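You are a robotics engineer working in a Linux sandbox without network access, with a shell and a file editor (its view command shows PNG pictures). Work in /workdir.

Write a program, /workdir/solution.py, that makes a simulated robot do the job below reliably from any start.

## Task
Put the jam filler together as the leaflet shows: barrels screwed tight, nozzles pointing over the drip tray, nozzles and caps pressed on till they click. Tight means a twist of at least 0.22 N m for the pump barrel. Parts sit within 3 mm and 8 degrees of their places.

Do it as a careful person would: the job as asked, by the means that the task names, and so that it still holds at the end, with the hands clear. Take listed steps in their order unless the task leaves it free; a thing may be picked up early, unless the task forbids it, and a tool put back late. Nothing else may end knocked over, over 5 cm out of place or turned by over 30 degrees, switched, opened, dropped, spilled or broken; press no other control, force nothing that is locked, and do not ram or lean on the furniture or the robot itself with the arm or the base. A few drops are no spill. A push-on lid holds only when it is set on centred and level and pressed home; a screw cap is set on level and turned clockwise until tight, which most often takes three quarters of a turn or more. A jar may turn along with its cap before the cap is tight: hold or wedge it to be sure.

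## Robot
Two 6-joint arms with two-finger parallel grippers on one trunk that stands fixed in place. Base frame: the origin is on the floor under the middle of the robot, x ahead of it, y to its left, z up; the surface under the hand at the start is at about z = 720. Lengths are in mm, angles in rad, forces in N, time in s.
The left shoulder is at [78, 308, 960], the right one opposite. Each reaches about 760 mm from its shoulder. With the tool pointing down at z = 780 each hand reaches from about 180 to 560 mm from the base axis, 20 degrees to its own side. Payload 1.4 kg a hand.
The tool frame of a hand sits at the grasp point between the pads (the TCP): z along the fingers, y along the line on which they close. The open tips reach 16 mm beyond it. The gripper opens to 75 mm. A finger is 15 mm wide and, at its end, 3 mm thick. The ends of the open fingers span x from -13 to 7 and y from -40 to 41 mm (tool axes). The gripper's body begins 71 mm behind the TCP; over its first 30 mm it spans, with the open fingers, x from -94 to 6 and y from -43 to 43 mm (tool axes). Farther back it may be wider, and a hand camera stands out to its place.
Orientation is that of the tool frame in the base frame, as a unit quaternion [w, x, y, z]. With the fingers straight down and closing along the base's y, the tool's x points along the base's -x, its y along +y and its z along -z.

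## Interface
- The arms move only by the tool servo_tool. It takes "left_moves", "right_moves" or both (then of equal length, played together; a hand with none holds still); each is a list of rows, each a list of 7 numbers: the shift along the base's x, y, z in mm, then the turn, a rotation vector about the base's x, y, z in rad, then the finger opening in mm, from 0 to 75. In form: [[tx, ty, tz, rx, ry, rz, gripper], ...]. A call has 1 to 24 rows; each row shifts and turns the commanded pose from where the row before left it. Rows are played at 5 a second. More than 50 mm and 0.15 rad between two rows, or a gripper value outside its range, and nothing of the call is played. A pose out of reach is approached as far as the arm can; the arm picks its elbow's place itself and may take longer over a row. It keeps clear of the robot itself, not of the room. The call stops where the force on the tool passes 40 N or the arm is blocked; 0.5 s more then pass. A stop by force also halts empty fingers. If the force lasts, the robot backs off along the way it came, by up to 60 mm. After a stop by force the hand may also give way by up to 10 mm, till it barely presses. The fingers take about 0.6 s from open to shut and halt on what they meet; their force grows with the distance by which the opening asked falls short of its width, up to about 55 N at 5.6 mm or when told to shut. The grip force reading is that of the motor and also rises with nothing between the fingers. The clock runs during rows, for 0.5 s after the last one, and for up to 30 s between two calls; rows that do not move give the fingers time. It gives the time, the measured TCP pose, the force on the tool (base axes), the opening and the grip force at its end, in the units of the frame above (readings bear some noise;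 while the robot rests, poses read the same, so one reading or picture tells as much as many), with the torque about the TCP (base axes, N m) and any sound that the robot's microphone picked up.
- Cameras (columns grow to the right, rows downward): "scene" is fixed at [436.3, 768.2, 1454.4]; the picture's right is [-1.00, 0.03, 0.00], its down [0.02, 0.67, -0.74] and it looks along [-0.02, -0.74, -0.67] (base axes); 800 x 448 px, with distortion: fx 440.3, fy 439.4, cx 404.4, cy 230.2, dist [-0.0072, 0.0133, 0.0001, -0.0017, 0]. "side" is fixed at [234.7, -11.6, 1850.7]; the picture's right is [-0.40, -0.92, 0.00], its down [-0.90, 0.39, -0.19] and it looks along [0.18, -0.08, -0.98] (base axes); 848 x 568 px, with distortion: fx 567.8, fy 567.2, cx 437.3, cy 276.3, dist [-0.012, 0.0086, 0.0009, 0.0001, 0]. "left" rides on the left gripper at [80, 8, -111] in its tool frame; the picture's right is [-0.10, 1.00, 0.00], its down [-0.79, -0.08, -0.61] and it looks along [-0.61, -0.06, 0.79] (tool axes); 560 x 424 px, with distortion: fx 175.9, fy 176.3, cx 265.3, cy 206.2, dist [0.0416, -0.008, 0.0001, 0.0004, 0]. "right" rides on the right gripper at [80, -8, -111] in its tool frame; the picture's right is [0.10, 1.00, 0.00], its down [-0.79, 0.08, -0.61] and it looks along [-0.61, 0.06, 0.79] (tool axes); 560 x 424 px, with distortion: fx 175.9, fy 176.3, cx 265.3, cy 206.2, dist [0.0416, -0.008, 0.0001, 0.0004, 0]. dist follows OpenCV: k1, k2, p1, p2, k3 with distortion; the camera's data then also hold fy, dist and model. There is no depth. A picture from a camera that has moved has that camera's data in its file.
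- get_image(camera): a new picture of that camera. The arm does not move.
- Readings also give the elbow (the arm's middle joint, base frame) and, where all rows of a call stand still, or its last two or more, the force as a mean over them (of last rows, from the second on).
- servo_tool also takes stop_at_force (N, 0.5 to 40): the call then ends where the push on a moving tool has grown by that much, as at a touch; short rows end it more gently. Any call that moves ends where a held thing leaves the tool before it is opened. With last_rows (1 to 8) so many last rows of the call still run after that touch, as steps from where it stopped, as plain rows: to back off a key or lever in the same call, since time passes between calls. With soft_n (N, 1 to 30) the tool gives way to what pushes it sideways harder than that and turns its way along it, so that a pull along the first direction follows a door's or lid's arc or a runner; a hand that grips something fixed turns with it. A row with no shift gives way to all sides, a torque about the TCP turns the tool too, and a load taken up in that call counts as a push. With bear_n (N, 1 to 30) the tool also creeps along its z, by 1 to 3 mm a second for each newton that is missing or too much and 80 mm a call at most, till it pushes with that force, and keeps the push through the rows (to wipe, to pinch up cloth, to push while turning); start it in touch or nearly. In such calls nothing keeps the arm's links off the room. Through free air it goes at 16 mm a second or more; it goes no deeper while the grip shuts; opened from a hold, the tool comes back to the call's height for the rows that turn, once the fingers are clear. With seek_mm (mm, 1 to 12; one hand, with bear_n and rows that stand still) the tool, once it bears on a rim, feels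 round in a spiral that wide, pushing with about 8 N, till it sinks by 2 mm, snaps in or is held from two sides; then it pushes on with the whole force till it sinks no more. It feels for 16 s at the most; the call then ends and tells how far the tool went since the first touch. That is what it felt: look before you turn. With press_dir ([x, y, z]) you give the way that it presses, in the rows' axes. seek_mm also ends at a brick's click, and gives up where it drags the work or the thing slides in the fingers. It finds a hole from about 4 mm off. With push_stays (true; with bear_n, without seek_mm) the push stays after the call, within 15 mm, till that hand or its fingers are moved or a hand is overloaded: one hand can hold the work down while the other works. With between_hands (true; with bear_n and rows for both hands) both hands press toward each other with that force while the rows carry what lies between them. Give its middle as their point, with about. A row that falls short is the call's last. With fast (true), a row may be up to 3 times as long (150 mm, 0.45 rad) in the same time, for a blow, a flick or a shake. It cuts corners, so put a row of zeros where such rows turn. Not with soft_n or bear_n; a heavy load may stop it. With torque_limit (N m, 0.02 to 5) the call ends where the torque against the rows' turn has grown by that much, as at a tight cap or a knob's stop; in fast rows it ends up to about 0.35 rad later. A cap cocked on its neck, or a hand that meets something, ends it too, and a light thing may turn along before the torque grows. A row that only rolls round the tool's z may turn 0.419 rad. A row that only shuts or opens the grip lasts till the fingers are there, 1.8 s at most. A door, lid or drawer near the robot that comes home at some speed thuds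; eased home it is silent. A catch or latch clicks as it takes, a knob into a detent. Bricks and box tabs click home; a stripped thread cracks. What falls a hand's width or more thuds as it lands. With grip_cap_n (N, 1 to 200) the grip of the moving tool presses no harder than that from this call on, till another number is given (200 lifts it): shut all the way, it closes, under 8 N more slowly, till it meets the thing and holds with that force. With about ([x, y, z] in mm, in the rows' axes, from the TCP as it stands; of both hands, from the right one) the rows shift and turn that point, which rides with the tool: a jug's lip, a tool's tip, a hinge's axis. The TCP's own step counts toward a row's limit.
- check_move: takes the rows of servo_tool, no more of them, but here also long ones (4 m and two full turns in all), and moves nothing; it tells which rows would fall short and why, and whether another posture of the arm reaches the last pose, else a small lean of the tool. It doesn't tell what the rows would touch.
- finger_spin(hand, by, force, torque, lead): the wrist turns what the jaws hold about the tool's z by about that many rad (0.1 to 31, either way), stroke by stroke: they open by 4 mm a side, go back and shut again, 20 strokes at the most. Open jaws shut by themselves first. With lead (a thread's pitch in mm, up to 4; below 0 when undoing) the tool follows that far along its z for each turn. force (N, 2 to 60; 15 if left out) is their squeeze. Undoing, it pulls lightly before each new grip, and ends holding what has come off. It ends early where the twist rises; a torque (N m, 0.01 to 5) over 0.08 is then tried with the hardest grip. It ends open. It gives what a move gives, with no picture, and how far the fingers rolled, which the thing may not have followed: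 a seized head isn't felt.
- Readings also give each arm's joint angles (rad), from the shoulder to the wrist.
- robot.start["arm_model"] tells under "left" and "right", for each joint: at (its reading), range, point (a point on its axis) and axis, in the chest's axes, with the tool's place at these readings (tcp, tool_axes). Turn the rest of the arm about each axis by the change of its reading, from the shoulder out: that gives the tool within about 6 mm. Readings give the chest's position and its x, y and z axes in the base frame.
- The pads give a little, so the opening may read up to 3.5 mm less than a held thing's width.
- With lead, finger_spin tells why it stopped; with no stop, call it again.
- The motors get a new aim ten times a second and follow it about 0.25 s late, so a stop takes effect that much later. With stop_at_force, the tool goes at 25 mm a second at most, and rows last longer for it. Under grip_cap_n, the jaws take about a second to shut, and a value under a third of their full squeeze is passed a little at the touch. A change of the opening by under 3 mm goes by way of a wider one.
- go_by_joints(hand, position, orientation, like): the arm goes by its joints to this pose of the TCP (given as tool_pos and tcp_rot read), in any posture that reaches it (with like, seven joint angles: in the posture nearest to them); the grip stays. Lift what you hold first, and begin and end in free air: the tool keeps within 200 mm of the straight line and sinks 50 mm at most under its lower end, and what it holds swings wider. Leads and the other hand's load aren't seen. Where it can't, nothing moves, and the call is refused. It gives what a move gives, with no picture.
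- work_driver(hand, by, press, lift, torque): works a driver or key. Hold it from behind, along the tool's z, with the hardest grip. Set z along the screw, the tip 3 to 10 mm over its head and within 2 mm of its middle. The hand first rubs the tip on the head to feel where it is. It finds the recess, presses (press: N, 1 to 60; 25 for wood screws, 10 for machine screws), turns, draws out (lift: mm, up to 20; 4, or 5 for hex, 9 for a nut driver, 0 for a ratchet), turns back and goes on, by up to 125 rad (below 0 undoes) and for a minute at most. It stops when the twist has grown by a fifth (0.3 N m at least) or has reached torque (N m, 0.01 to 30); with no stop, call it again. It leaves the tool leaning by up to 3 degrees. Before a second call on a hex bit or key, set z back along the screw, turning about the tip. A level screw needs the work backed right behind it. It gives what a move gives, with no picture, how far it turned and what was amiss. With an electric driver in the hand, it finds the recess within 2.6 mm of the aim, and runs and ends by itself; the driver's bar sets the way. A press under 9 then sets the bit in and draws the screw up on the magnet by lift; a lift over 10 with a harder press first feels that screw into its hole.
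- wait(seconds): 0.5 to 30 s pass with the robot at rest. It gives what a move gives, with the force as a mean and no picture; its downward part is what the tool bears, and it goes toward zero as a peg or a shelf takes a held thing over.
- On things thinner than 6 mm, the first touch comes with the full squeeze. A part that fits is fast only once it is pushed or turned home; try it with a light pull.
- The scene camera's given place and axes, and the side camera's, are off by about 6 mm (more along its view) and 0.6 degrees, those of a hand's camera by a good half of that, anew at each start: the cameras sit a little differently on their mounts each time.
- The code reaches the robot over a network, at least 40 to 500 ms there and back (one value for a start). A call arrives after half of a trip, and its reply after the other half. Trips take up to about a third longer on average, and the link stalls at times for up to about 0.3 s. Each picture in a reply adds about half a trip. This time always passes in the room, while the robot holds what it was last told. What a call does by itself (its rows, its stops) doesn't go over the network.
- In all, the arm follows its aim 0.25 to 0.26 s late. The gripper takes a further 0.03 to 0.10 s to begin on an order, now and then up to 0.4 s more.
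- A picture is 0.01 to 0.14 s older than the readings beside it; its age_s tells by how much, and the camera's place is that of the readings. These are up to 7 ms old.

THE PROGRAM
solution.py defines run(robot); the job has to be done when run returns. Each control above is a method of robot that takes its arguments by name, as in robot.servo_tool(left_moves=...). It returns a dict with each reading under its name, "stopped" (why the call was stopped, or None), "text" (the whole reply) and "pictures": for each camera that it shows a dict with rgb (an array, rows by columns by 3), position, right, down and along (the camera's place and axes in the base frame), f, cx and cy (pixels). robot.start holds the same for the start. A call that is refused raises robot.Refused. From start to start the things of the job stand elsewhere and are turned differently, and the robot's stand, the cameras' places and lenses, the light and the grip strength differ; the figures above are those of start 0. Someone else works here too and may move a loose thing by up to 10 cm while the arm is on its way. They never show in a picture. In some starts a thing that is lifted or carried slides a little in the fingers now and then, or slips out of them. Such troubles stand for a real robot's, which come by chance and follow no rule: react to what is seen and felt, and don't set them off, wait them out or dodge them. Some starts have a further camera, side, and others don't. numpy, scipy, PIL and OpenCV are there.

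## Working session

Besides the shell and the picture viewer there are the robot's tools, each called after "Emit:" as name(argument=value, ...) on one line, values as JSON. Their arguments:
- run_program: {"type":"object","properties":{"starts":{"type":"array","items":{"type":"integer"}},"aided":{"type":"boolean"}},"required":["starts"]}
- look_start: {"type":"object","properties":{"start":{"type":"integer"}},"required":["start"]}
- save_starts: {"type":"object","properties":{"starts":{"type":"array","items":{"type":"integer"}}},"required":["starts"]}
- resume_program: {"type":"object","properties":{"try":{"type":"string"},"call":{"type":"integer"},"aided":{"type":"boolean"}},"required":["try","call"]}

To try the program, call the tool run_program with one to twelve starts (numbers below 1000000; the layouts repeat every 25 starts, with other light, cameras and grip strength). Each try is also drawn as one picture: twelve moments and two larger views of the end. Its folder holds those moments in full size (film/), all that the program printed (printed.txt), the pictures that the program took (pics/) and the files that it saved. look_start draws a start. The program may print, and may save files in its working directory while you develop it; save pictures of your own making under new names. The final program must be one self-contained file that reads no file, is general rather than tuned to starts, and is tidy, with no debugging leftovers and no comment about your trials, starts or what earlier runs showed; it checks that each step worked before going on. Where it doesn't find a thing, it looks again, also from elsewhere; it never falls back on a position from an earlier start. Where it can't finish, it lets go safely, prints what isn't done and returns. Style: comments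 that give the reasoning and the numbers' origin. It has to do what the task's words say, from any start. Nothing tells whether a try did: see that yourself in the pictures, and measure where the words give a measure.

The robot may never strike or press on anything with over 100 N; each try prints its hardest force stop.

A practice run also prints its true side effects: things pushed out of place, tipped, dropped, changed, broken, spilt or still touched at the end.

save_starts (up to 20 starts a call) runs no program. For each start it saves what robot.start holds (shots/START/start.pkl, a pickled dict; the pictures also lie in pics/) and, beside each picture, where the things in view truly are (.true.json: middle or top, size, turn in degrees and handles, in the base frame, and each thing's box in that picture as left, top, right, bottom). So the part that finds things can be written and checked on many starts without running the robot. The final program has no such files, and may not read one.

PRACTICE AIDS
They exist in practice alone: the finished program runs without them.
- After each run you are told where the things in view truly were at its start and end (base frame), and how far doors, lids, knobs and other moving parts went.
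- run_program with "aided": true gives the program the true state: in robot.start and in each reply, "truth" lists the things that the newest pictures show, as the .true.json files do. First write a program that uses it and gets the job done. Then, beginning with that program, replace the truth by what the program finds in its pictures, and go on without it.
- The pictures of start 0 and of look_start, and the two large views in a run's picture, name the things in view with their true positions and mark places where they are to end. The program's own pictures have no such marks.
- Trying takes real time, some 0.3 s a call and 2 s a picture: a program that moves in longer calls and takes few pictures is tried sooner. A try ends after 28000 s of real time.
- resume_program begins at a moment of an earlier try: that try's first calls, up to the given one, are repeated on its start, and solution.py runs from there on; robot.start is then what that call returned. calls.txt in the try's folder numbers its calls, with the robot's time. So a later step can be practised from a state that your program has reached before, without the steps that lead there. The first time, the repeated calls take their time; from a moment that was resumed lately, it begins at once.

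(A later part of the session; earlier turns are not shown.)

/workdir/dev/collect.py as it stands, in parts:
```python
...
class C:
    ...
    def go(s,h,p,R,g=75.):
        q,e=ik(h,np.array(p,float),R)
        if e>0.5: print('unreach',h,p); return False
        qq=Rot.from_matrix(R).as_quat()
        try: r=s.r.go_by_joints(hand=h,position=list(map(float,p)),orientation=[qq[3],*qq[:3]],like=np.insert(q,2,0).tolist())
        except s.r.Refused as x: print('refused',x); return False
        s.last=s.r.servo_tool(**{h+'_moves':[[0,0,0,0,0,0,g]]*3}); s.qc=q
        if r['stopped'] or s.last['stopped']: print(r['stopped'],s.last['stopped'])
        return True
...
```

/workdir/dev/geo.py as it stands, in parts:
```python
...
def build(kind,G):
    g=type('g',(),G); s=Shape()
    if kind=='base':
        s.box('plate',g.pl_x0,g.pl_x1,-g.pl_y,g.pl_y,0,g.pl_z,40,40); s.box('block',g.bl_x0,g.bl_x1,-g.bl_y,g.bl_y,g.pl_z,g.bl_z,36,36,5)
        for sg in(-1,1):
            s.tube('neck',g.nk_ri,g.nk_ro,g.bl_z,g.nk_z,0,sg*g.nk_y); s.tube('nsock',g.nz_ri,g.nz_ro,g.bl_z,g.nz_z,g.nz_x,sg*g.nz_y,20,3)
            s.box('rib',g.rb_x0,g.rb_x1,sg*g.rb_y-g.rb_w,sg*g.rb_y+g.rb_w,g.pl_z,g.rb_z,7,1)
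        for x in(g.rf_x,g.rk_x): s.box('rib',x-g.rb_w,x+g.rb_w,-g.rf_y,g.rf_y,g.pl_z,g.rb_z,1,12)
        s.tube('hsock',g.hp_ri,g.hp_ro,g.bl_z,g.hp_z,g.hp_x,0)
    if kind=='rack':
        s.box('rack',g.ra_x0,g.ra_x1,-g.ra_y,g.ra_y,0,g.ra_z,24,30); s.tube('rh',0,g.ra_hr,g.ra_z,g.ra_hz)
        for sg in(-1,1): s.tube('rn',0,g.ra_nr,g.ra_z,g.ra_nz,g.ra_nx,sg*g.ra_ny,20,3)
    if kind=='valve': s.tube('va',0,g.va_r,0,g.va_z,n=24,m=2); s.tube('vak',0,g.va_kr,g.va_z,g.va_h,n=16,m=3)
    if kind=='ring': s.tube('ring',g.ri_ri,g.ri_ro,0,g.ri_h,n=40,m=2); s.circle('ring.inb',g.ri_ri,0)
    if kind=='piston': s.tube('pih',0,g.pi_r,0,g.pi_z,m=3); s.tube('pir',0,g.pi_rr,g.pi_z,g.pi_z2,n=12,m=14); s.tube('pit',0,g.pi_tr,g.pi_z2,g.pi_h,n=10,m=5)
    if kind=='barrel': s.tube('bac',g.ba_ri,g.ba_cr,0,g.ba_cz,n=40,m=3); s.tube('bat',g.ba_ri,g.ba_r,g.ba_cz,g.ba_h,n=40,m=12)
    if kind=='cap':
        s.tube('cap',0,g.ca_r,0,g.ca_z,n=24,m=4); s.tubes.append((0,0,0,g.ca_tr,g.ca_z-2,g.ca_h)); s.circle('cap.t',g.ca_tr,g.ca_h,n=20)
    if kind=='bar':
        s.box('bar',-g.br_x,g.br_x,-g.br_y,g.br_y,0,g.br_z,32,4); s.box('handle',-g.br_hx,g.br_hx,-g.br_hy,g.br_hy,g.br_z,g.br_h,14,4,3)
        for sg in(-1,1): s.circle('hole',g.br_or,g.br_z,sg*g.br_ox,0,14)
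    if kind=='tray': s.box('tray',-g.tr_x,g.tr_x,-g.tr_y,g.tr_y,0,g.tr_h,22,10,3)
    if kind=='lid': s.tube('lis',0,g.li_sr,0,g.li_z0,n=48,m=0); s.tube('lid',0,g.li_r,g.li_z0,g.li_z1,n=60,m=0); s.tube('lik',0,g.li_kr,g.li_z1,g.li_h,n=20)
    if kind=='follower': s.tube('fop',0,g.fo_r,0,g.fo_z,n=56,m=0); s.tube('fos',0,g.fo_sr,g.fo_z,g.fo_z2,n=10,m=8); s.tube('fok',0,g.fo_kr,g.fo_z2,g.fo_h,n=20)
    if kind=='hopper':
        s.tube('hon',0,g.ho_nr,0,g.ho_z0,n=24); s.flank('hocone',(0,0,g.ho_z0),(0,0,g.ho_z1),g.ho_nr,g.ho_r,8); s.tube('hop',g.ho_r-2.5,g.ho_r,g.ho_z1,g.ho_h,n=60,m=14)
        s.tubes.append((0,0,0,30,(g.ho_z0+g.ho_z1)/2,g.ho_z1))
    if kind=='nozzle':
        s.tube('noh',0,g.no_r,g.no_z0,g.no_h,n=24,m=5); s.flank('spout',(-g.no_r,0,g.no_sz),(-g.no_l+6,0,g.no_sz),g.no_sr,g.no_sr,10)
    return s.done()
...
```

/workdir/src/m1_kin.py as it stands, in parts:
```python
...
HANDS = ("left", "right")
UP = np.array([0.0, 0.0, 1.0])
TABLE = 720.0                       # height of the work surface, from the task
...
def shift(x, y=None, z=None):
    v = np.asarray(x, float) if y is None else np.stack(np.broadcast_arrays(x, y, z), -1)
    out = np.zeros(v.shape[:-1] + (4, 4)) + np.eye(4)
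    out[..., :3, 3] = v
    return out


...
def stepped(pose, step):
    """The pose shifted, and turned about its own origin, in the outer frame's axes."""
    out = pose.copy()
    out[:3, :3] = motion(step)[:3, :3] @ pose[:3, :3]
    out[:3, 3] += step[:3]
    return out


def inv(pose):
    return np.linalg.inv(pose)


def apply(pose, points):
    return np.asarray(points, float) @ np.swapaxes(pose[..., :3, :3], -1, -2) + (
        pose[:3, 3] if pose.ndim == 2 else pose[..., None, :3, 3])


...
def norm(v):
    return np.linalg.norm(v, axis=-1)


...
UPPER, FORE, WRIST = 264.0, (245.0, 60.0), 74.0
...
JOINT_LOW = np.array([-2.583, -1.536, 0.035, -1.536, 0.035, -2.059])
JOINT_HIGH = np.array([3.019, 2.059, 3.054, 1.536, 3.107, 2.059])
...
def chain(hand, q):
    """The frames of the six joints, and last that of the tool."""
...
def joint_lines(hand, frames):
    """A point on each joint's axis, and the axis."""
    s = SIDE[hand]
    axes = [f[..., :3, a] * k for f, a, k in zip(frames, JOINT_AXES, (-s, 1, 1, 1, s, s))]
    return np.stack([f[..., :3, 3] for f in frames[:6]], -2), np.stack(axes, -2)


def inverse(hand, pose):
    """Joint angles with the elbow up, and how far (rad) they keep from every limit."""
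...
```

```bash
cd /workdir/src && cat > m2_shapes.py <<'E'
from m1_kin import *  #DEV
import sys  #DEV
from scipy.spatial import ConvexHull


# --------------------------------------------------------------------------
# What the things look like. All sizes are measured from pictures of them.
# --------------------------------------------------------------------------

# Which way the colour changes on entering a thing. Steel mirrors the room, so any change counts.
RED, GREEN, BLUE, DARK, LIGHT, STEEL = range(6)
PAINTS = np.array([[1, -.5, -.5], [-.5, 1, -.5], [-.5, -.5, 1], [-1 / 3] * 3, [1 / 3] * 3, [0, 0, 0]],
                  np.float32)


class Shape:
    """Edges to look for, spots of known colour, and solids that hide things and are in the way."""

    def __init__(self, paint=STEEL):
        self.paint = paint
        self.edges = np.zeros((0, 19))
        self.tubes, self.hulls = [], []
        self.spots = np.zeros((0, 3))
        self.corners = np.zeros((0, 3))
        self.labels = []  #DEV

    def edge(self, paint, points, along, step, faces=(0, 0), radius=0.0, slope=0.0, side=0, crease=0.0):
        """Points of an edge between two faces, rounded by radius; with side, of a cylinder's outline.

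        An edge counts fully where it is an outline, and by crease where both its faces show.
        """
        n = len(points)
        vectors = [np.broadcast_to(v, (n, 3)) for v in (points, along, *faces)]
        numbers = [np.broadcast_to(v, n) for v in (radius, slope, side, step, paint, crease, len(self.edges))]
        f = sys._getframe(1); names = []  #DEV
        while f.f_code.co_name in ("line", "rim", "flanks", "tube", "box"): names.append(f.f_code.co_name); f = f.f_back  #DEV
        self.labels += [f"{f.f_lineno}:{names[0] if names else ''} z{np.mean(np.asarray(points)[:, 2]):.0f} " + (f"r{np.ptp(np.asarray(points)[:, 0]) / 2:.0f}" if names[:1] == ["rim"] else f"r{np.mean(radius):.0f}" if side else str(np.round(faces[1])))] * n  #DEV
        self.edges = np.vstack([self.edges, np.column_stack(vectors + numbers)])

    def line(self, paint, a, b, faces, **more):
        a, b = np.array(a, float), np.array(b, float)
        n = max(2, int(norm(b - a) / 5))
        t = np.arange(1, n + 1)[:, None] / (n + 1)
        self.edge(paint, a + t * (b - a), (b - a) / norm(b - a), norm(b - a) / n, faces, **more)

    def rim(self, paint, r, z, up=1, out=1, at=(0, 0), **more):
        """A level circle between a face that looks up (or down) and a wall that looks out (or in)."""
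        n = int(12 + r)
        a = (np.arange(n) + 0.5) * 2 * np.pi / n
        radial = np.column_stack([np.cos(a), np.sin(a), 0 * a])
        self.edge(paint, r * radial + (*at, z), np.cross(UP, radial), 2 * np.pi * r / n,
                  (up * UP, out * radial), **more)

    def flanks(self, paint, a, b, r0, r1=None):
        a, b, r1 = np.array(a, float), np.array(b, float), r0 if r1 is None else r1
        length = norm(b - a)
        n = max(1, int(length / 4))
        t = np.arange(1, n + 1) / (n + 1)
        for side in (-1, 1):
            self.edge(paint, a + t[:, None] * (b - a), (b - a) / length, length / n,
                      radius=r0 + t * (r1 - r0), slope=(r1 - r0) / length, side=side)

    def tube(self, paint, r, z0, z1, bore=0.0, at=(0, 0), show="top side foot", crease=0.0):
        self.tubes.append((*at, bore, r, z0, z1))
        self.corners = np.vstack([self.corners] + [
            (at[0] + r * np.cos(a), at[1] + r * np.sin(a), z)
            for a in np.arange(12) * np.pi / 6 for z in (z0, z1)])
        if "top" in show:
            self.rim(paint, r, z1, at=at, crease=crease)
        if "foot" in show:
            self.rim(paint, r, z0, up=-1, at=at)
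        if "side" in show:
            self.flanks(paint, (*at, z0), (*at, z1), r)
        if "bore" in show:
            self.rim(paint, bore, z1, out=-1, at=at, crease=crease)

    def hull(self, points):
        self.hulls.append(np.unique(ConvexHull(points).equations.round(6), axis=0))
        self.corners = np.vstack([self.corners, points])

    def box(self, paint, xs, ys, zs, show="", radius=0.0, crease=0.0):
        self.hull([(x, y, z) for x in xs for y in ys for z in zs])
        x0, x1, y0, y1 = xs[0] + radius, xs[1] - radius, ys[0] + radius, ys[1] - radius
        sides = (((x0, y0), (x1, y0), (0, -1, 0)), ((x0, y1), (x1, y1), (0, 1, 0)),
                 ((x0, y0), (x0, y1), (-1, 0, 0)), ((x1, y0), (x1, y1), (1, 0, 0)))
        for name, z, face in (("top", zs[1] - radius, UP), ("foot", zs[0] + radius, -UP)):
            for a, b, normal in sides if name in show else ():
                self.line(paint, (*a, z), (*b, z), (face, np.array(normal)), radius=radius, crease=crease)

    def ring_of_spots(self, r, z, n=8):
        a = np.arange(n) * 2 * np.pi / n
        self.spots = np.column_stack([r * np.cos(a), r * np.sin(a), np.full(n, z)])

    def outline(self, eye):
        """For an eye in the shape's frame: the edge points, their tangents and outward normals,
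        paints and weights."""
        e = self.edges
        centre, along, face1, face2 = e[:, 0:3], e[:, 3:6], e[:, 6:9], e[:, 9:12]
        radius, slope, side, _, paint, crease, _ = e[:, 12:].T
        sight = eye - centre
        height = (sight * along).sum(1)
        toward = sight - height[:, None] * along
        distance = norm(toward) + 1e-9
        toward /= distance[:, None]
        across = np.cross(along, toward)
        shown = np.where(side != 0, 1, ((sight * face1).sum(1) > 0) * 1 + ((sight * face2).sum(1) > 0))
        side = np.where(side != 0, side, np.sign((across * (face1 + face2)).sum(1)))
        cos = np.clip((radius + slope * height) / distance, -1, 1)
        out = cos[:, None] * toward + (side * np.sqrt(1 - cos * cos))[:, None] * across
        both = (shown == 2)[:, None]
        points = centre + radius[:, None] * np.where(both, (face1 + face2) / np.sqrt(2), out)
        return (points, along + slope[:, None] * out, np.where(both, face2 - face1, out),
                np.where(shown == 2, STEEL, paint).astype(int), np.choose(shown, (0, 1, crease)))

    def hides(self, eye, points, skin=0.6):
        """Which points lie behind or inside the solids, these being thinner by skin."""
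        ray = points - eye
        ray[np.abs(ray) < 1e-9] = 1e-9
        hit = np.zeros(len(points), bool)
        flat = (ray[:, :2] ** 2).sum(1)
        for x, y, bore, r, z0, z1 in self.tubes:
            a, b = (z0 + skin - eye[2]) / ray[:, 2], (z1 - skin - eye[2]) / ray[:, 2]
            enter, leave = np.maximum(np.minimum(a, b), 0), np.minimum(np.maximum(a, b), 1)
            off = eye[:2] - (x, y)
            half = ray[:, :2] @ off
            near, first, last = (flat * t * t + 2 * half * t + off @ off
                                 for t in (np.clip(-half / flat, enter, leave), enter, leave))
            in_wall = (bore == 0) | (np.maximum(first, last) > (bore + skin) ** 2)
            hit |= (enter < leave) & (near < (r - skin) ** 2) & in_wall
        for planes in self.hulls:
            rate = ray @ planes[:, :3].T
            t = -(planes[:, :3] @ eye + planes[:, 3] + skin) / np.where(rate == 0, 1e-9, rate)
            hit |= np.where(rate < 0, t, 0).max(1).clip(0) < np.where(rate >= 0, t, 1).min(1).clip(None, 1)
        return hit

    def distance(self, points):
        """How far the points lie outside the solids (below zero: inside)."""
        gap = np.full(len(points), np.inf)
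        for x, y, bore, r, z0, z1 in self.tubes:
            rho = np.hypot(points[:, 0] - x, points[:, 1] - y)
            a = np.maximum(rho - r, bore - rho) if bore else rho - r
            b = np.maximum(points[:, 2] - z1, z0 - points[:, 2])
            gap = np.minimum(gap, np.where((a > 0) & (b > 0), np.hypot(a, b), np.maximum(a, b)))
        for planes in self.hulls:
            gap = np.minimum(gap, (points @ planes[:, :3].T + planes[:, 3]).max(1))
        return gap


# The filler's base has its origin on the table midway between the two necks, x away from the robot.
NECKS = ((0.0, 60.0), (0.0, -60.0))
NOZZLE_SOCKETS = ((-40.0, 22.0), (-40.0, -22.0))
HOPPER_SOCKET = (72.0, 0.0)
# The rack has its origin under the hopper.
NOZZLE_HOLDERS = ((-75.0, 55.0), (-75.0, -55.0))


def part_shapes():
    shapes = {}

    s = shapes["base"] = Shape(LIGHT)
    s.box(STEEL, (-123.3, 108.5), (-99.5, 99.5), (0, 14), "top", crease=0.3)
    s.box(STEEL, (-57, 100), (-87.7, 87.7), (14, 44), "top", radius=2, crease=0.3)
    for at in NECKS:
        s.tube(STEEL, 16.5, 44, 66, 12, at, "top side bore", crease=1)
    for at in NOZZLE_SOCKETS:
        s.tube(STEEL, 10.5, 44, 58, 6, at, "top side bore", crease=1)
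    s.tube(STEEL, 22, 44, 64, 17, HOPPER_SOCKET, "top side bore", crease=1)
    for y in (-60, 60):
        s.box(STEEL, (-106, -71), (y - 3, y + 3), (14, 17), "top")
    for x in (-118.5, -59):
        s.box(STEEL, (x - 3, x + 3), (-29.5, 29.5), (14, 17), "top")

    s = shapes["rack"] = Shape(DARK)
    s.box(DARK, (-99, 40), (-85.5, 85.5), (0, 6), "top foot")
    s.tube(DARK, 21.6, 6, 30, show="")
    for at in NOZZLE_HOLDERS:
        s.tube(DARK, 10, 6, 22, at=at, show="")

    s = shapes["tray"] = Shape(DARK)
    s.box(DARK, (-52.5, 52.5), (-23.5, 23.5), (0, 2), "foot")
    for x in (-54, 54):
        s.box(DARK, (x - 1, x + 1), (-25, 25), (2, 18))
        s.line(DARK, (x + np.sign(x), -22, 18), (x + np.sign(x), 22, 18), (UP, (np.sign(x), 0, 0)))
    for y in (-24, 24):
        s.box(DARK, (-55, 55), (y - 1, y + 1), (2, 18))
        s.line(DARK, (-52, y + np.sign(y), 18), (52, y + np.sign(y), 18), (UP, (0, np.sign(y), 0)))
    s.spots = np.array([(x, y, 10.0) for x in (-45, -15, 15, 45) for y in (-16, 16)])

    s = shapes["nozzle"] = Shape(RED)
    s.tube(STEEL, 5, 0, 13, show="")
    s.tube(RED, 10.2, 13, 34)
    s.box(STEEL, (-63.5, -10), (-3, 3), (21, 27))
    s.flanks(STEEL, (-12, 0, 24), (-57, 0, 24), 3.8)
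    s.ring_of_spots(5, 24, 5)

    s = shapes["valve"] = Shape(GREEN)
    s.tube(GREEN, 11.1, 0, 9.6)
    s.tube(GREEN, 6.6, 9.6, 20, show="top side")
    s.ring_of_spots(6, 7, 5)

    s = shapes["ring"] = Shape(RED)
    s.tube(RED, 22.5, 0, 8, 17.5, show="top side foot bore")
    s.rim(RED, 17.5, 0, up=-1, out=-1)
    s.ring_of_spots(20, 4, 10)

    s = shapes["barrel"] = Shape()
    s.tube(STEEL, 23, 0, 17, 17, crease=0.5)
    s.tube(STEEL, 20.7, 17, 70, 17, show="top side bore", crease=1)

    s = shapes["piston"] = Shape(BLUE)
    s.tube(BLUE, 16, 0, 15.5)
    s.tube(STEEL, 7, 15.5, 74.6, show="top side")
    s.tube(STEEL, 4, 74.6, 98, show="top side")
    s.ring_of_spots(12, 7)

    s = shapes["bar"] = Shape(RED)
    s.box(STEEL, (-75, 75), (-11, 11), (0, 8), "top foot", crease=0.5)
    s.box(RED, (-29.6, 29.6), (-10.2, 10.2), (8, 24), "top foot")
    for x in (-60, 60):
        s.rim(STEEL, 4.6, 8, out=-1, at=(x, 0), crease=1)
    s.spots = np.array([(x, y, 16.0) for x in (-24, -8, 8, 24) for y in (-5, 5)])

    s = shapes["cap"] = Shape(DARK)
    s.tube(DARK, 11, 0, 18.3)
    s.tube(DARK, 9, 17, 22, show="top")
    s.ring_of_spots(5, 11, 5)

    s = shapes["hopper"] = Shape()
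    s.tube(STEEL, 16.2, 0, 18.5, show="side foot")
    s.tube(STEEL, 24, 24, 33, show="")
    s.tube(STEEL, 35, 33, 42, show="")
    s.flanks(STEEL, (0, 0, 18.5), (0, 0, 41.5), 16.2, 45.1)
    s.tube(STEEL, 45.1, 41.5, 118, 43, crease=0.5)

    s = shapes["follower"] = Shape(GREEN)
    s.tube(GREEN, 40.6, 0, 4, show="top foot")
    s.tube(GREEN, 4.9, 4, 43, show="side")
    s.tube(GREEN, 8.4, 43, 60)
    s.ring_of_spots(33, 2, 12)

    s = shapes["lid"] = Shape(BLUE)
    s.tube(BLUE, 38.2, 0, 7, show="foot")
    s.tube(BLUE, 47.7, 7, 11.5, show="top foot")
    s.tube(BLUE, 9.3, 11.5, 32, show="top side")
    s.ring_of_spots(40, 9, 12)
    return shapes


# A finger, by levels along the tool's z: (z, how far it reaches back in x, its thickness).
# Its front is flat at x = 7 and its pad lies at half the opening.
FINGER = ((16, -6, 3), (14, -6.7, 3), (-2, -20.1, 4.3), (-20, -31.1, 9), (-34, -55, 15.3), (-58, -90, 25))


def gripper_shapes():
    shapes = {}
    for sign in (-1, 1):
        s = shapes["finger", sign] = Shape(DARK)
        for levels in (FINGER[:4], FINGER[3:]):
            s.hull([(x, sign * y, z) for z, back, thick in levels for x in (8, back) for y in (0, thick + 1)])
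        outer = [(7, sign * y, z) for y, z in ((1.73, 14), (4.55, -4), (8.12, -18), (15.32, -34), (21.81, -50))]
        inner = [(back, 0, z) for z, back, _ in FINGER[1:4]]
        for a, b in zip(outer, outer[1:]):
            s.line(DARK, a, b, ((1, 0, 0), (-0.3, sign, 0.3)))
        for a, b in zip(inner, inner[1:]):
            s.line(DARK, a, b, ((0.3, -sign, 0), (-1, 0, 1)))
    s = shapes["palm"] = Shape(DARK)
    s.box(DARK, (-94, 9), (-48, 48), (-90, -58))
    s.tube(DARK, 32, -190, -85, at=(-44, 0), show="")
    s.flanks(DARK, (-44, 0, -88), (-44, 0, -108), 28.17)
    for sign in (-1, 1):
        s.line(DARK, (-20, sign * 36.9, -85), (-55, sign * 36.9, -85), (-UP, (0, sign, 0)))

    # The links, in the frames of their joints, only as things in the way.
    s = shapes["upper arm"] = Shape()
    s.box(STEEL, (-45, 45), (-55, 55), (-45, UPPER + 45))
    s = shapes["forearm"] = Shape()
    s.box(STEEL, (-40, FORE[0] + 35), (-45, 45), (10, 100))
    s = shapes["wrist"] = Shape()
    s.box(STEEL, (-40, 100), (-40, 40), (-WRIST - 35, 35))
    return shapes


SHAPES = {**part_shapes(), **gripper_shapes()}
E
cat > m3_world.py <<'E'
from m2_shapes import *  #DEV


# --------------------------------------------------------------------------
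# Pictures
# --------------------------------------------------------------------------

def lookup(image, uv):
    uv = uv.astype(np.float32)
    flat = np.resize(uv.reshape(-1, 2), (-(-uv[..., 0].size // 2000), 2000, 2))   # remap limits the sides
    out = cv2.remap(image, flat, None, cv2.INTER_LINEAR)
    return out.reshape((-1,) + image.shape[2:])[:uv[..., 0].size].reshape(uv.shape[:-1] + image.shape[2:])


def camera_pose(picture):
    u, _, v = np.linalg.svd(np.array([picture[k] for k in ("right", "down", "along")], float).T)
    pose = shift(picture["position"])
    pose[:3, :3] = u @ v
    return pose


class View:
    """A picture, its lens, and the best guess of where it was taken from."""

    def __init__(self, picture, hand=None):
        self.pose, self.hand = camera_pose(picture), hand
        self.focal = np.array([picture["f"], picture.get("fy", picture["f"])])
        self.centre = np.array([picture["cx"], picture["cy"]])
        self.dist = picture.get("dist", (0.0,) * 5)
        self.slot = None            # set once the view has a pose of its own in the filter
        self.robot = []             # the robot's own parts, as they stood
        self.maps = {}
        rgb = np.asarray(picture["rgb"], np.float32)
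        self.size = np.array(rgb.shape[1::-1])
        # Brightness and colour cast differ, so the table's colour is scaled to (1, 1, 1).
        table = np.stack(np.meshgrid(np.arange(340, 700, 12), np.arange(-450, 550, 12), [TABLE]), -1)
        uv, seen = self.project(table.reshape(-1, 3))
        colours = lookup(rgb, uv[seen]) if seen.sum() > 100 else rgb[::8, ::8].reshape(-1, 3)
        bright = colours.sum(1)
        low, high = np.percentile(bright, (35, 70))
        grey = np.median(colours[(bright >= low) & (bright <= high)], 0)
        self.image = cv2.GaussianBlur(rgb / np.maximum(grey, 5), (0, 0), 0.6)
        self.rgb = picture["rgb"]  #DEV

    def project(self, points, margin=3):
        """Pixels of points in the base frame, and which of them fall into the picture."""
        c = (points - self.pose[:3, 3]) @ self.pose[:3, :3]
        depth = np.maximum(c[..., 2], 1e-3)
        x, y = c[..., 0] / depth, c[..., 1] / depth
        r2 = np.minimum(x * x + y * y, 5.0)         # the lens model folds back beyond the corners
        k1, k2, p1, p2, k3 = self.dist
        k = 1 + r2 * (k1 + r2 * (k2 + r2 * k3))
        u = self.focal[0] * (x * k + 2 * p1 * x * y + p2 * (r2 + 2 * x * x)) + self.centre[0]
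        v = self.focal[1] * (y * k + p1 * (r2 + 2 * y * y) + 2 * p2 * x * y) + self.centre[1]
        seen = ((depth > 12) & (r2 < 5) & (u > margin) & (v > margin)
                & (u < self.size[0] - 1 - margin) & (v < self.size[1] - 1 - margin))
        return np.stack([np.where(seen, u, -9), np.where(seen, v, -9)], -1), seen

    def colour(self, paint, blur=0.0):
        """How much each pixel looks like this paint, from 0 to 1."""
        if ("colour", paint, blur) not in self.maps:
            top = self.image.max(2)
            if paint == DARK:
                amount = (0.6 - top) * 5
            else:
                lead = self.image[..., paint] - np.delete(self.image, paint, 2).max(2)
                amount = (lead / (top + 0.15) - 0.12) * (3, 5, 6)[paint]
            amount = np.clip(amount, 0, 1)
            self.maps["colour", paint, blur] = cv2.GaussianBlur(amount, (0, 0), blur) if blur else amount
        return self.maps["colour", paint, blur]

    def nearest_edges(self, uv, normal, paint, spread):
        """Along each normal, the offset (px) and steepness of the likeliest edge of that paint."""
        reach = np.ceil(2.2 * spread.max()) + 1.5
        s = np.arange(-reach, reach + 0.1, 0.5)
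        line = uv[:, None] + s[:, None] * normal[:, None]
        sideways = (normal[:, ::-1] * (0.7, -0.7))[:, None]
        profile = (lookup(self.image, line + sideways) + lookup(self.image, line - sideways)) / 2
        fall = profile[:, :-2] - profile[:, 2:]
        steep = np.where((paint == STEEL)[:, None], np.abs(fall.mean(2)), (fall @ PAINTS[paint][..., None])[..., 0])
        a, b, c = steep[:, :-2], steep[:, 1:-1], steep[:, 2:]
        merit = ((b >= a) & (b > c)) * np.sqrt(np.clip(b, 0, 0.4)) * np.exp(-0.5 * (s[2:-2] / spread[:, None]) ** 2)
        best = np.arange(len(uv)), merit.argmax(1)
        a, b, c = a[best], b[best], c[best]
        return s[2:-2][best[1]] + 0.25 * (a - c) / np.minimum(a - 2 * b + c, -1e-6), b * (merit[best] > 0.01)


# --------------------------------------------------------------------------
# The world model: one Kalman filter over the arms' errors and all poses
# --------------------------------------------------------------------------

class Thing:
    """A rigid thing. Its pose is given in its holder: another thing, a hand, or (None) the room."""

    def __init__(self, kind, pose, holder=None):
        self.kind, self.shape, self.pose, self.holder = kind, SHAPES[kind], pose, holder
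        self.slot = None


def screws(pose, axes=np.eye(3)):
    """How six small steps of a pose (shifts along the axes, turns about them through its origin)
    move space: each column is (v, w) with dX = v + w x X."""
    return np.block([[axes, np.cross(pose[:3, 3], axes.T).T], [np.zeros((3, 3)), axes]])


# An arm's errors: joint zeros, play, where the arm stands, the camera's mount, and sag per lever.
ZERO, PLAY, STAND, MOUNT, SAG = slice(0, 6), slice(6, 12), slice(12, 15), slice(15, 21), slice(21, 24)
PLAY_SPREAD = np.array([1.5, 1.5, 2.0, 3.0, 3.0, 3.0]) * 1e-3
ARM_SPREAD = np.r_[[0.02] * 3, [0.06] * 3, PLAY_SPREAD, [10.0] * 3, [3.5] * 3, [0.005] * 3, [0.008] * 3]
EDGE_NOISE = 0.5                    # px, for 4 px of a clear edge


class World:
    def __init__(self):
        self.things = []
        self.errors = {h: np.zeros(len(ARM_SPREAD)) for h in HANDS}
        self.arm_slot = {h: np.arange(len(ARM_SPREAD)) + i * len(ARM_SPREAD) for i, h in enumerate(HANDS)}
        self.cov = np.diag(np.tile(ARM_SPREAD, 2) ** 2)
        self.posed = []             # the things and views that have a slot in cov
        self.joints, self.width, self.mount = {}, {}, {}

    # ---- the arms

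    @staticmethod
    def levers(hand, q):
        """Gravity's lever (in 100 mm) on the elbow and the next two joints, through the gripper."""
        frames = chain(hand, q)
        points, axes = joint_lines(hand, frames)
        middle = apply(frames[-1], [(-44.0, 0, -110)])
        return np.cross(axes, middle - points)[..., 2:5, 2] / -100

    def joint_error(self, hand, q):
        e = self.errors[hand]
        error = e[ZERO] + e[PLAY] + 0 * q
        error[..., 2:5] += e[SAG] * self.levers(hand, q)
        return error

    def read(self, hand, pose):
        """Take in the tool pose that the motors give. The joints' play changes as they move."""
        q = inverse(hand, pose)[0]
        keep = np.exp(-np.abs(q - self.joints.get(hand, q)) / 0.25 - 0.02)
        slot = self.arm_slot[hand][PLAY]
        self.errors[hand][PLAY] *= keep
        self.cov[slot] *= keep[:, None]
        self.cov[:, slot] *= keep
        self.cov[slot, slot] += (1 - keep ** 2) * PLAY_SPREAD ** 2
        self.joints[hand] = q

    def frames(self, hand):
        q = self.joints[hand]
        return [shift(self.errors[hand][STAND]) @ f for f in chain(hand, q + self.joint_error(hand, q))]

    def tool(self, hand):
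        """Where the tool truly is."""
        return self.frames(hand)[-1]

    def joints_for(self, hand, pose):
        """The joint readings at which the tool truly has this pose, and their room to the limits."""
        q, room = inverse(hand, shift(-self.errors[hand][STAND]) @ pose)
        q = q - self.joint_error(hand, q)
        return q, np.minimum(room, np.minimum(np.minimum(q - JOINT_LOW, JOINT_HIGH - q).min(-1), q[..., 2] - 0.44))

    def robot_parts(self, hand):
        """The arm as things: the gripper held in the hand, the links standing in the room."""
        frames = self.frames(hand)
        return ([Thing(("finger", s), shift(0, s * self.width[hand] / 2, 0), hand) for s in (-1, 1)]
                + [Thing("palm", np.eye(4), hand), Thing("upper arm", frames[1]),
                   Thing("forearm", frames[2]), Thing("wrist", frames[3])])

    # ---- poses and their uncertainty

    def pose(self, thing):
        if thing is None:
            return np.eye(4)
        if isinstance(thing, str):
            return self.tool(thing)
        return self.pose(thing.holder) @ thing.pose

    def leverage(self, thing):
        """How each number in the filter moves this thing, hand or view (6 rows as in screws)."""
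        out = np.zeros((6, len(self.cov)))
        if isinstance(thing, str):
            points, axes = joint_lines(thing, self.frames(thing))
            joints, slot = np.vstack([np.cross(points, axes).T, axes.T]), self.arm_slot[thing]
            out[:, slot[ZERO]] = out[:, slot[PLAY]] = joints
            out[:3, slot[STAND]] = np.eye(3)
            out[:, slot[SAG]] = joints[:, 2:5] * self.levers(thing, self.joints[thing])
        elif isinstance(thing, View):
            if thing.slot is None:
                out = self.leverage(thing.hand)
                out[:, self.arm_slot[thing.hand][MOUNT]] = screws(thing.pose, self.tool(thing.hand)[:3, :3])
            else:
                out[:, thing.slot] = screws(thing.pose)
        elif thing is not None:
            out = self.leverage(thing.holder)
            if thing.slot is not None:
                out[:, thing.slot] = screws(self.pose(thing), self.pose(thing.holder)[:3, :3])
        return out

    def give_slot(self, item, spread=np.zeros(6), tied=None):
        """Enter a pose into the filter: tied (6 rows) to what is there, with that much more doubt."""
        tied = np.zeros((6, len(self.cov))) if tied is None else tied
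        cross = tied @ self.cov
        if item.slot is None:
            item.slot = np.arange(6) + len(self.cov)
            self.cov, cross, tied = np.pad(self.cov, (0, 6)), np.pad(cross, ((0, 0), (0, 6))), np.pad(tied, ((0, 0), (0, 6)))
            self.posed.append(item)
        self.cov[item.slot], self.cov[:, item.slot] = cross, cross.T
        self.cov[np.ix_(item.slot, item.slot)] = cross @ tied.T + np.diag(np.square(spread))

    def drop_slot(self, item):
        self.cov = np.delete(np.delete(self.cov, item.slot, 0), item.slot, 1)
        self.posed.remove(item)
        for other in self.posed:
            other.slot = other.slot - 6 * (other.slot > item.slot)
        item.slot = None

    def put(self, thing, holder, pose, spread):
        """Say where a thing is in a holder, and how well that is known."""
        thing.holder, thing.pose = holder, pose
        self.give_slot(thing, spread)
        if thing not in self.things:
            self.things.append(thing)
        return thing

    def doubt(self, thing, spread):
        self.cov[thing.slot, thing.slot] += np.square(spread)

    def keep_view(self, view):
        """Cut a hand's view loose from the arm, so that it can serve after the arm has moved on."""
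        view.robot = [Thing(p.kind, self.pose(p)) for p in view.robot]
        self.give_slot(view, tied=np.linalg.solve(screws(view.pose), self.leverage(view)))

    def correct(self, step, view):
        for hand in HANDS:
            self.errors[hand] += step[self.arm_slot[hand]]
        for item in self.posed:
            item.pose = stepped(item.pose, step[item.slot])
        if view.slot is None:
            view.pose = self.tool(view.hand) @ stepped(self.mount[view.hand], self.errors[view.hand][MOUNT])

    # ---- pictures

    def new_view(self, camera, picture):
        view = View(picture, camera if camera in HANDS else None)
        if view.hand:
            self.read(camera, view.pose @ inv(self.mount[camera]))
            self.correct(np.zeros(len(self.cov)), view)
        else:
            self.give_slot(view, [6.0] * 3 + [0.011] * 3)      # the task's 6 mm and 0.6 degrees
        view.robot = [part for hand in HANDS for part in self.robot_parts(hand)]
        return view

    def hidden(self, view, points, skip=()):
        """Which points something in the model hides from the camera."""
        eye = view.pose[:3, 3]
        rays = (points - eye) / norm(points - eye)[:, None]
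        hit = np.zeros(len(points), bool)
        for thing in self.things + view.robot:
            if thing in skip:
                continue
            pose = self.pose(thing)
            corners = apply(pose, thing.shape.corners)
            middle = corners.mean(0)
            size, far = norm(corners - middle).max() + 2, norm(middle - eye)
            near = ~hit & ((size >= far) | (rays @ (middle - eye) > np.sqrt(max(far ** 2 - size ** 2, 0))))
            if near.any():
                back = inv(pose)
                hit[near] = thing.shape.hides(apply(back, eye), apply(back, points[near]))
        return hit

    def outlines(self, view, things):
        """For each thing, the edge points that the view should show, in the thing's own frame."""
        found, room = [], []
        for thing in things:
            pose = self.pose(thing)
            points, along, out, paint, weight = thing.shape.outline(apply(inv(pose), view.pose[:3, 3]))
            index = np.flatnonzero((weight > 0) & view.project(apply(pose, points), 6)[1])
            found.append(dict(thing=thing, points=points[index], along=along[index], out=out[index],
                              paint=paint[index], weight=weight[index], step=thing.shape.edges[index, 15]))
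            found[-1]["index"] = index  #DEV
            room.append(apply(pose, points[index]))
        shut = (view.hand is not None) and self.width[view.hand] < 30
        hidden = np.split(self.hidden(view, np.vstack(room), view.robot_in_front), np.cumsum([len(p) for p in room])[:-1])
        return found, hidden
E
```

```text
(no output)
```

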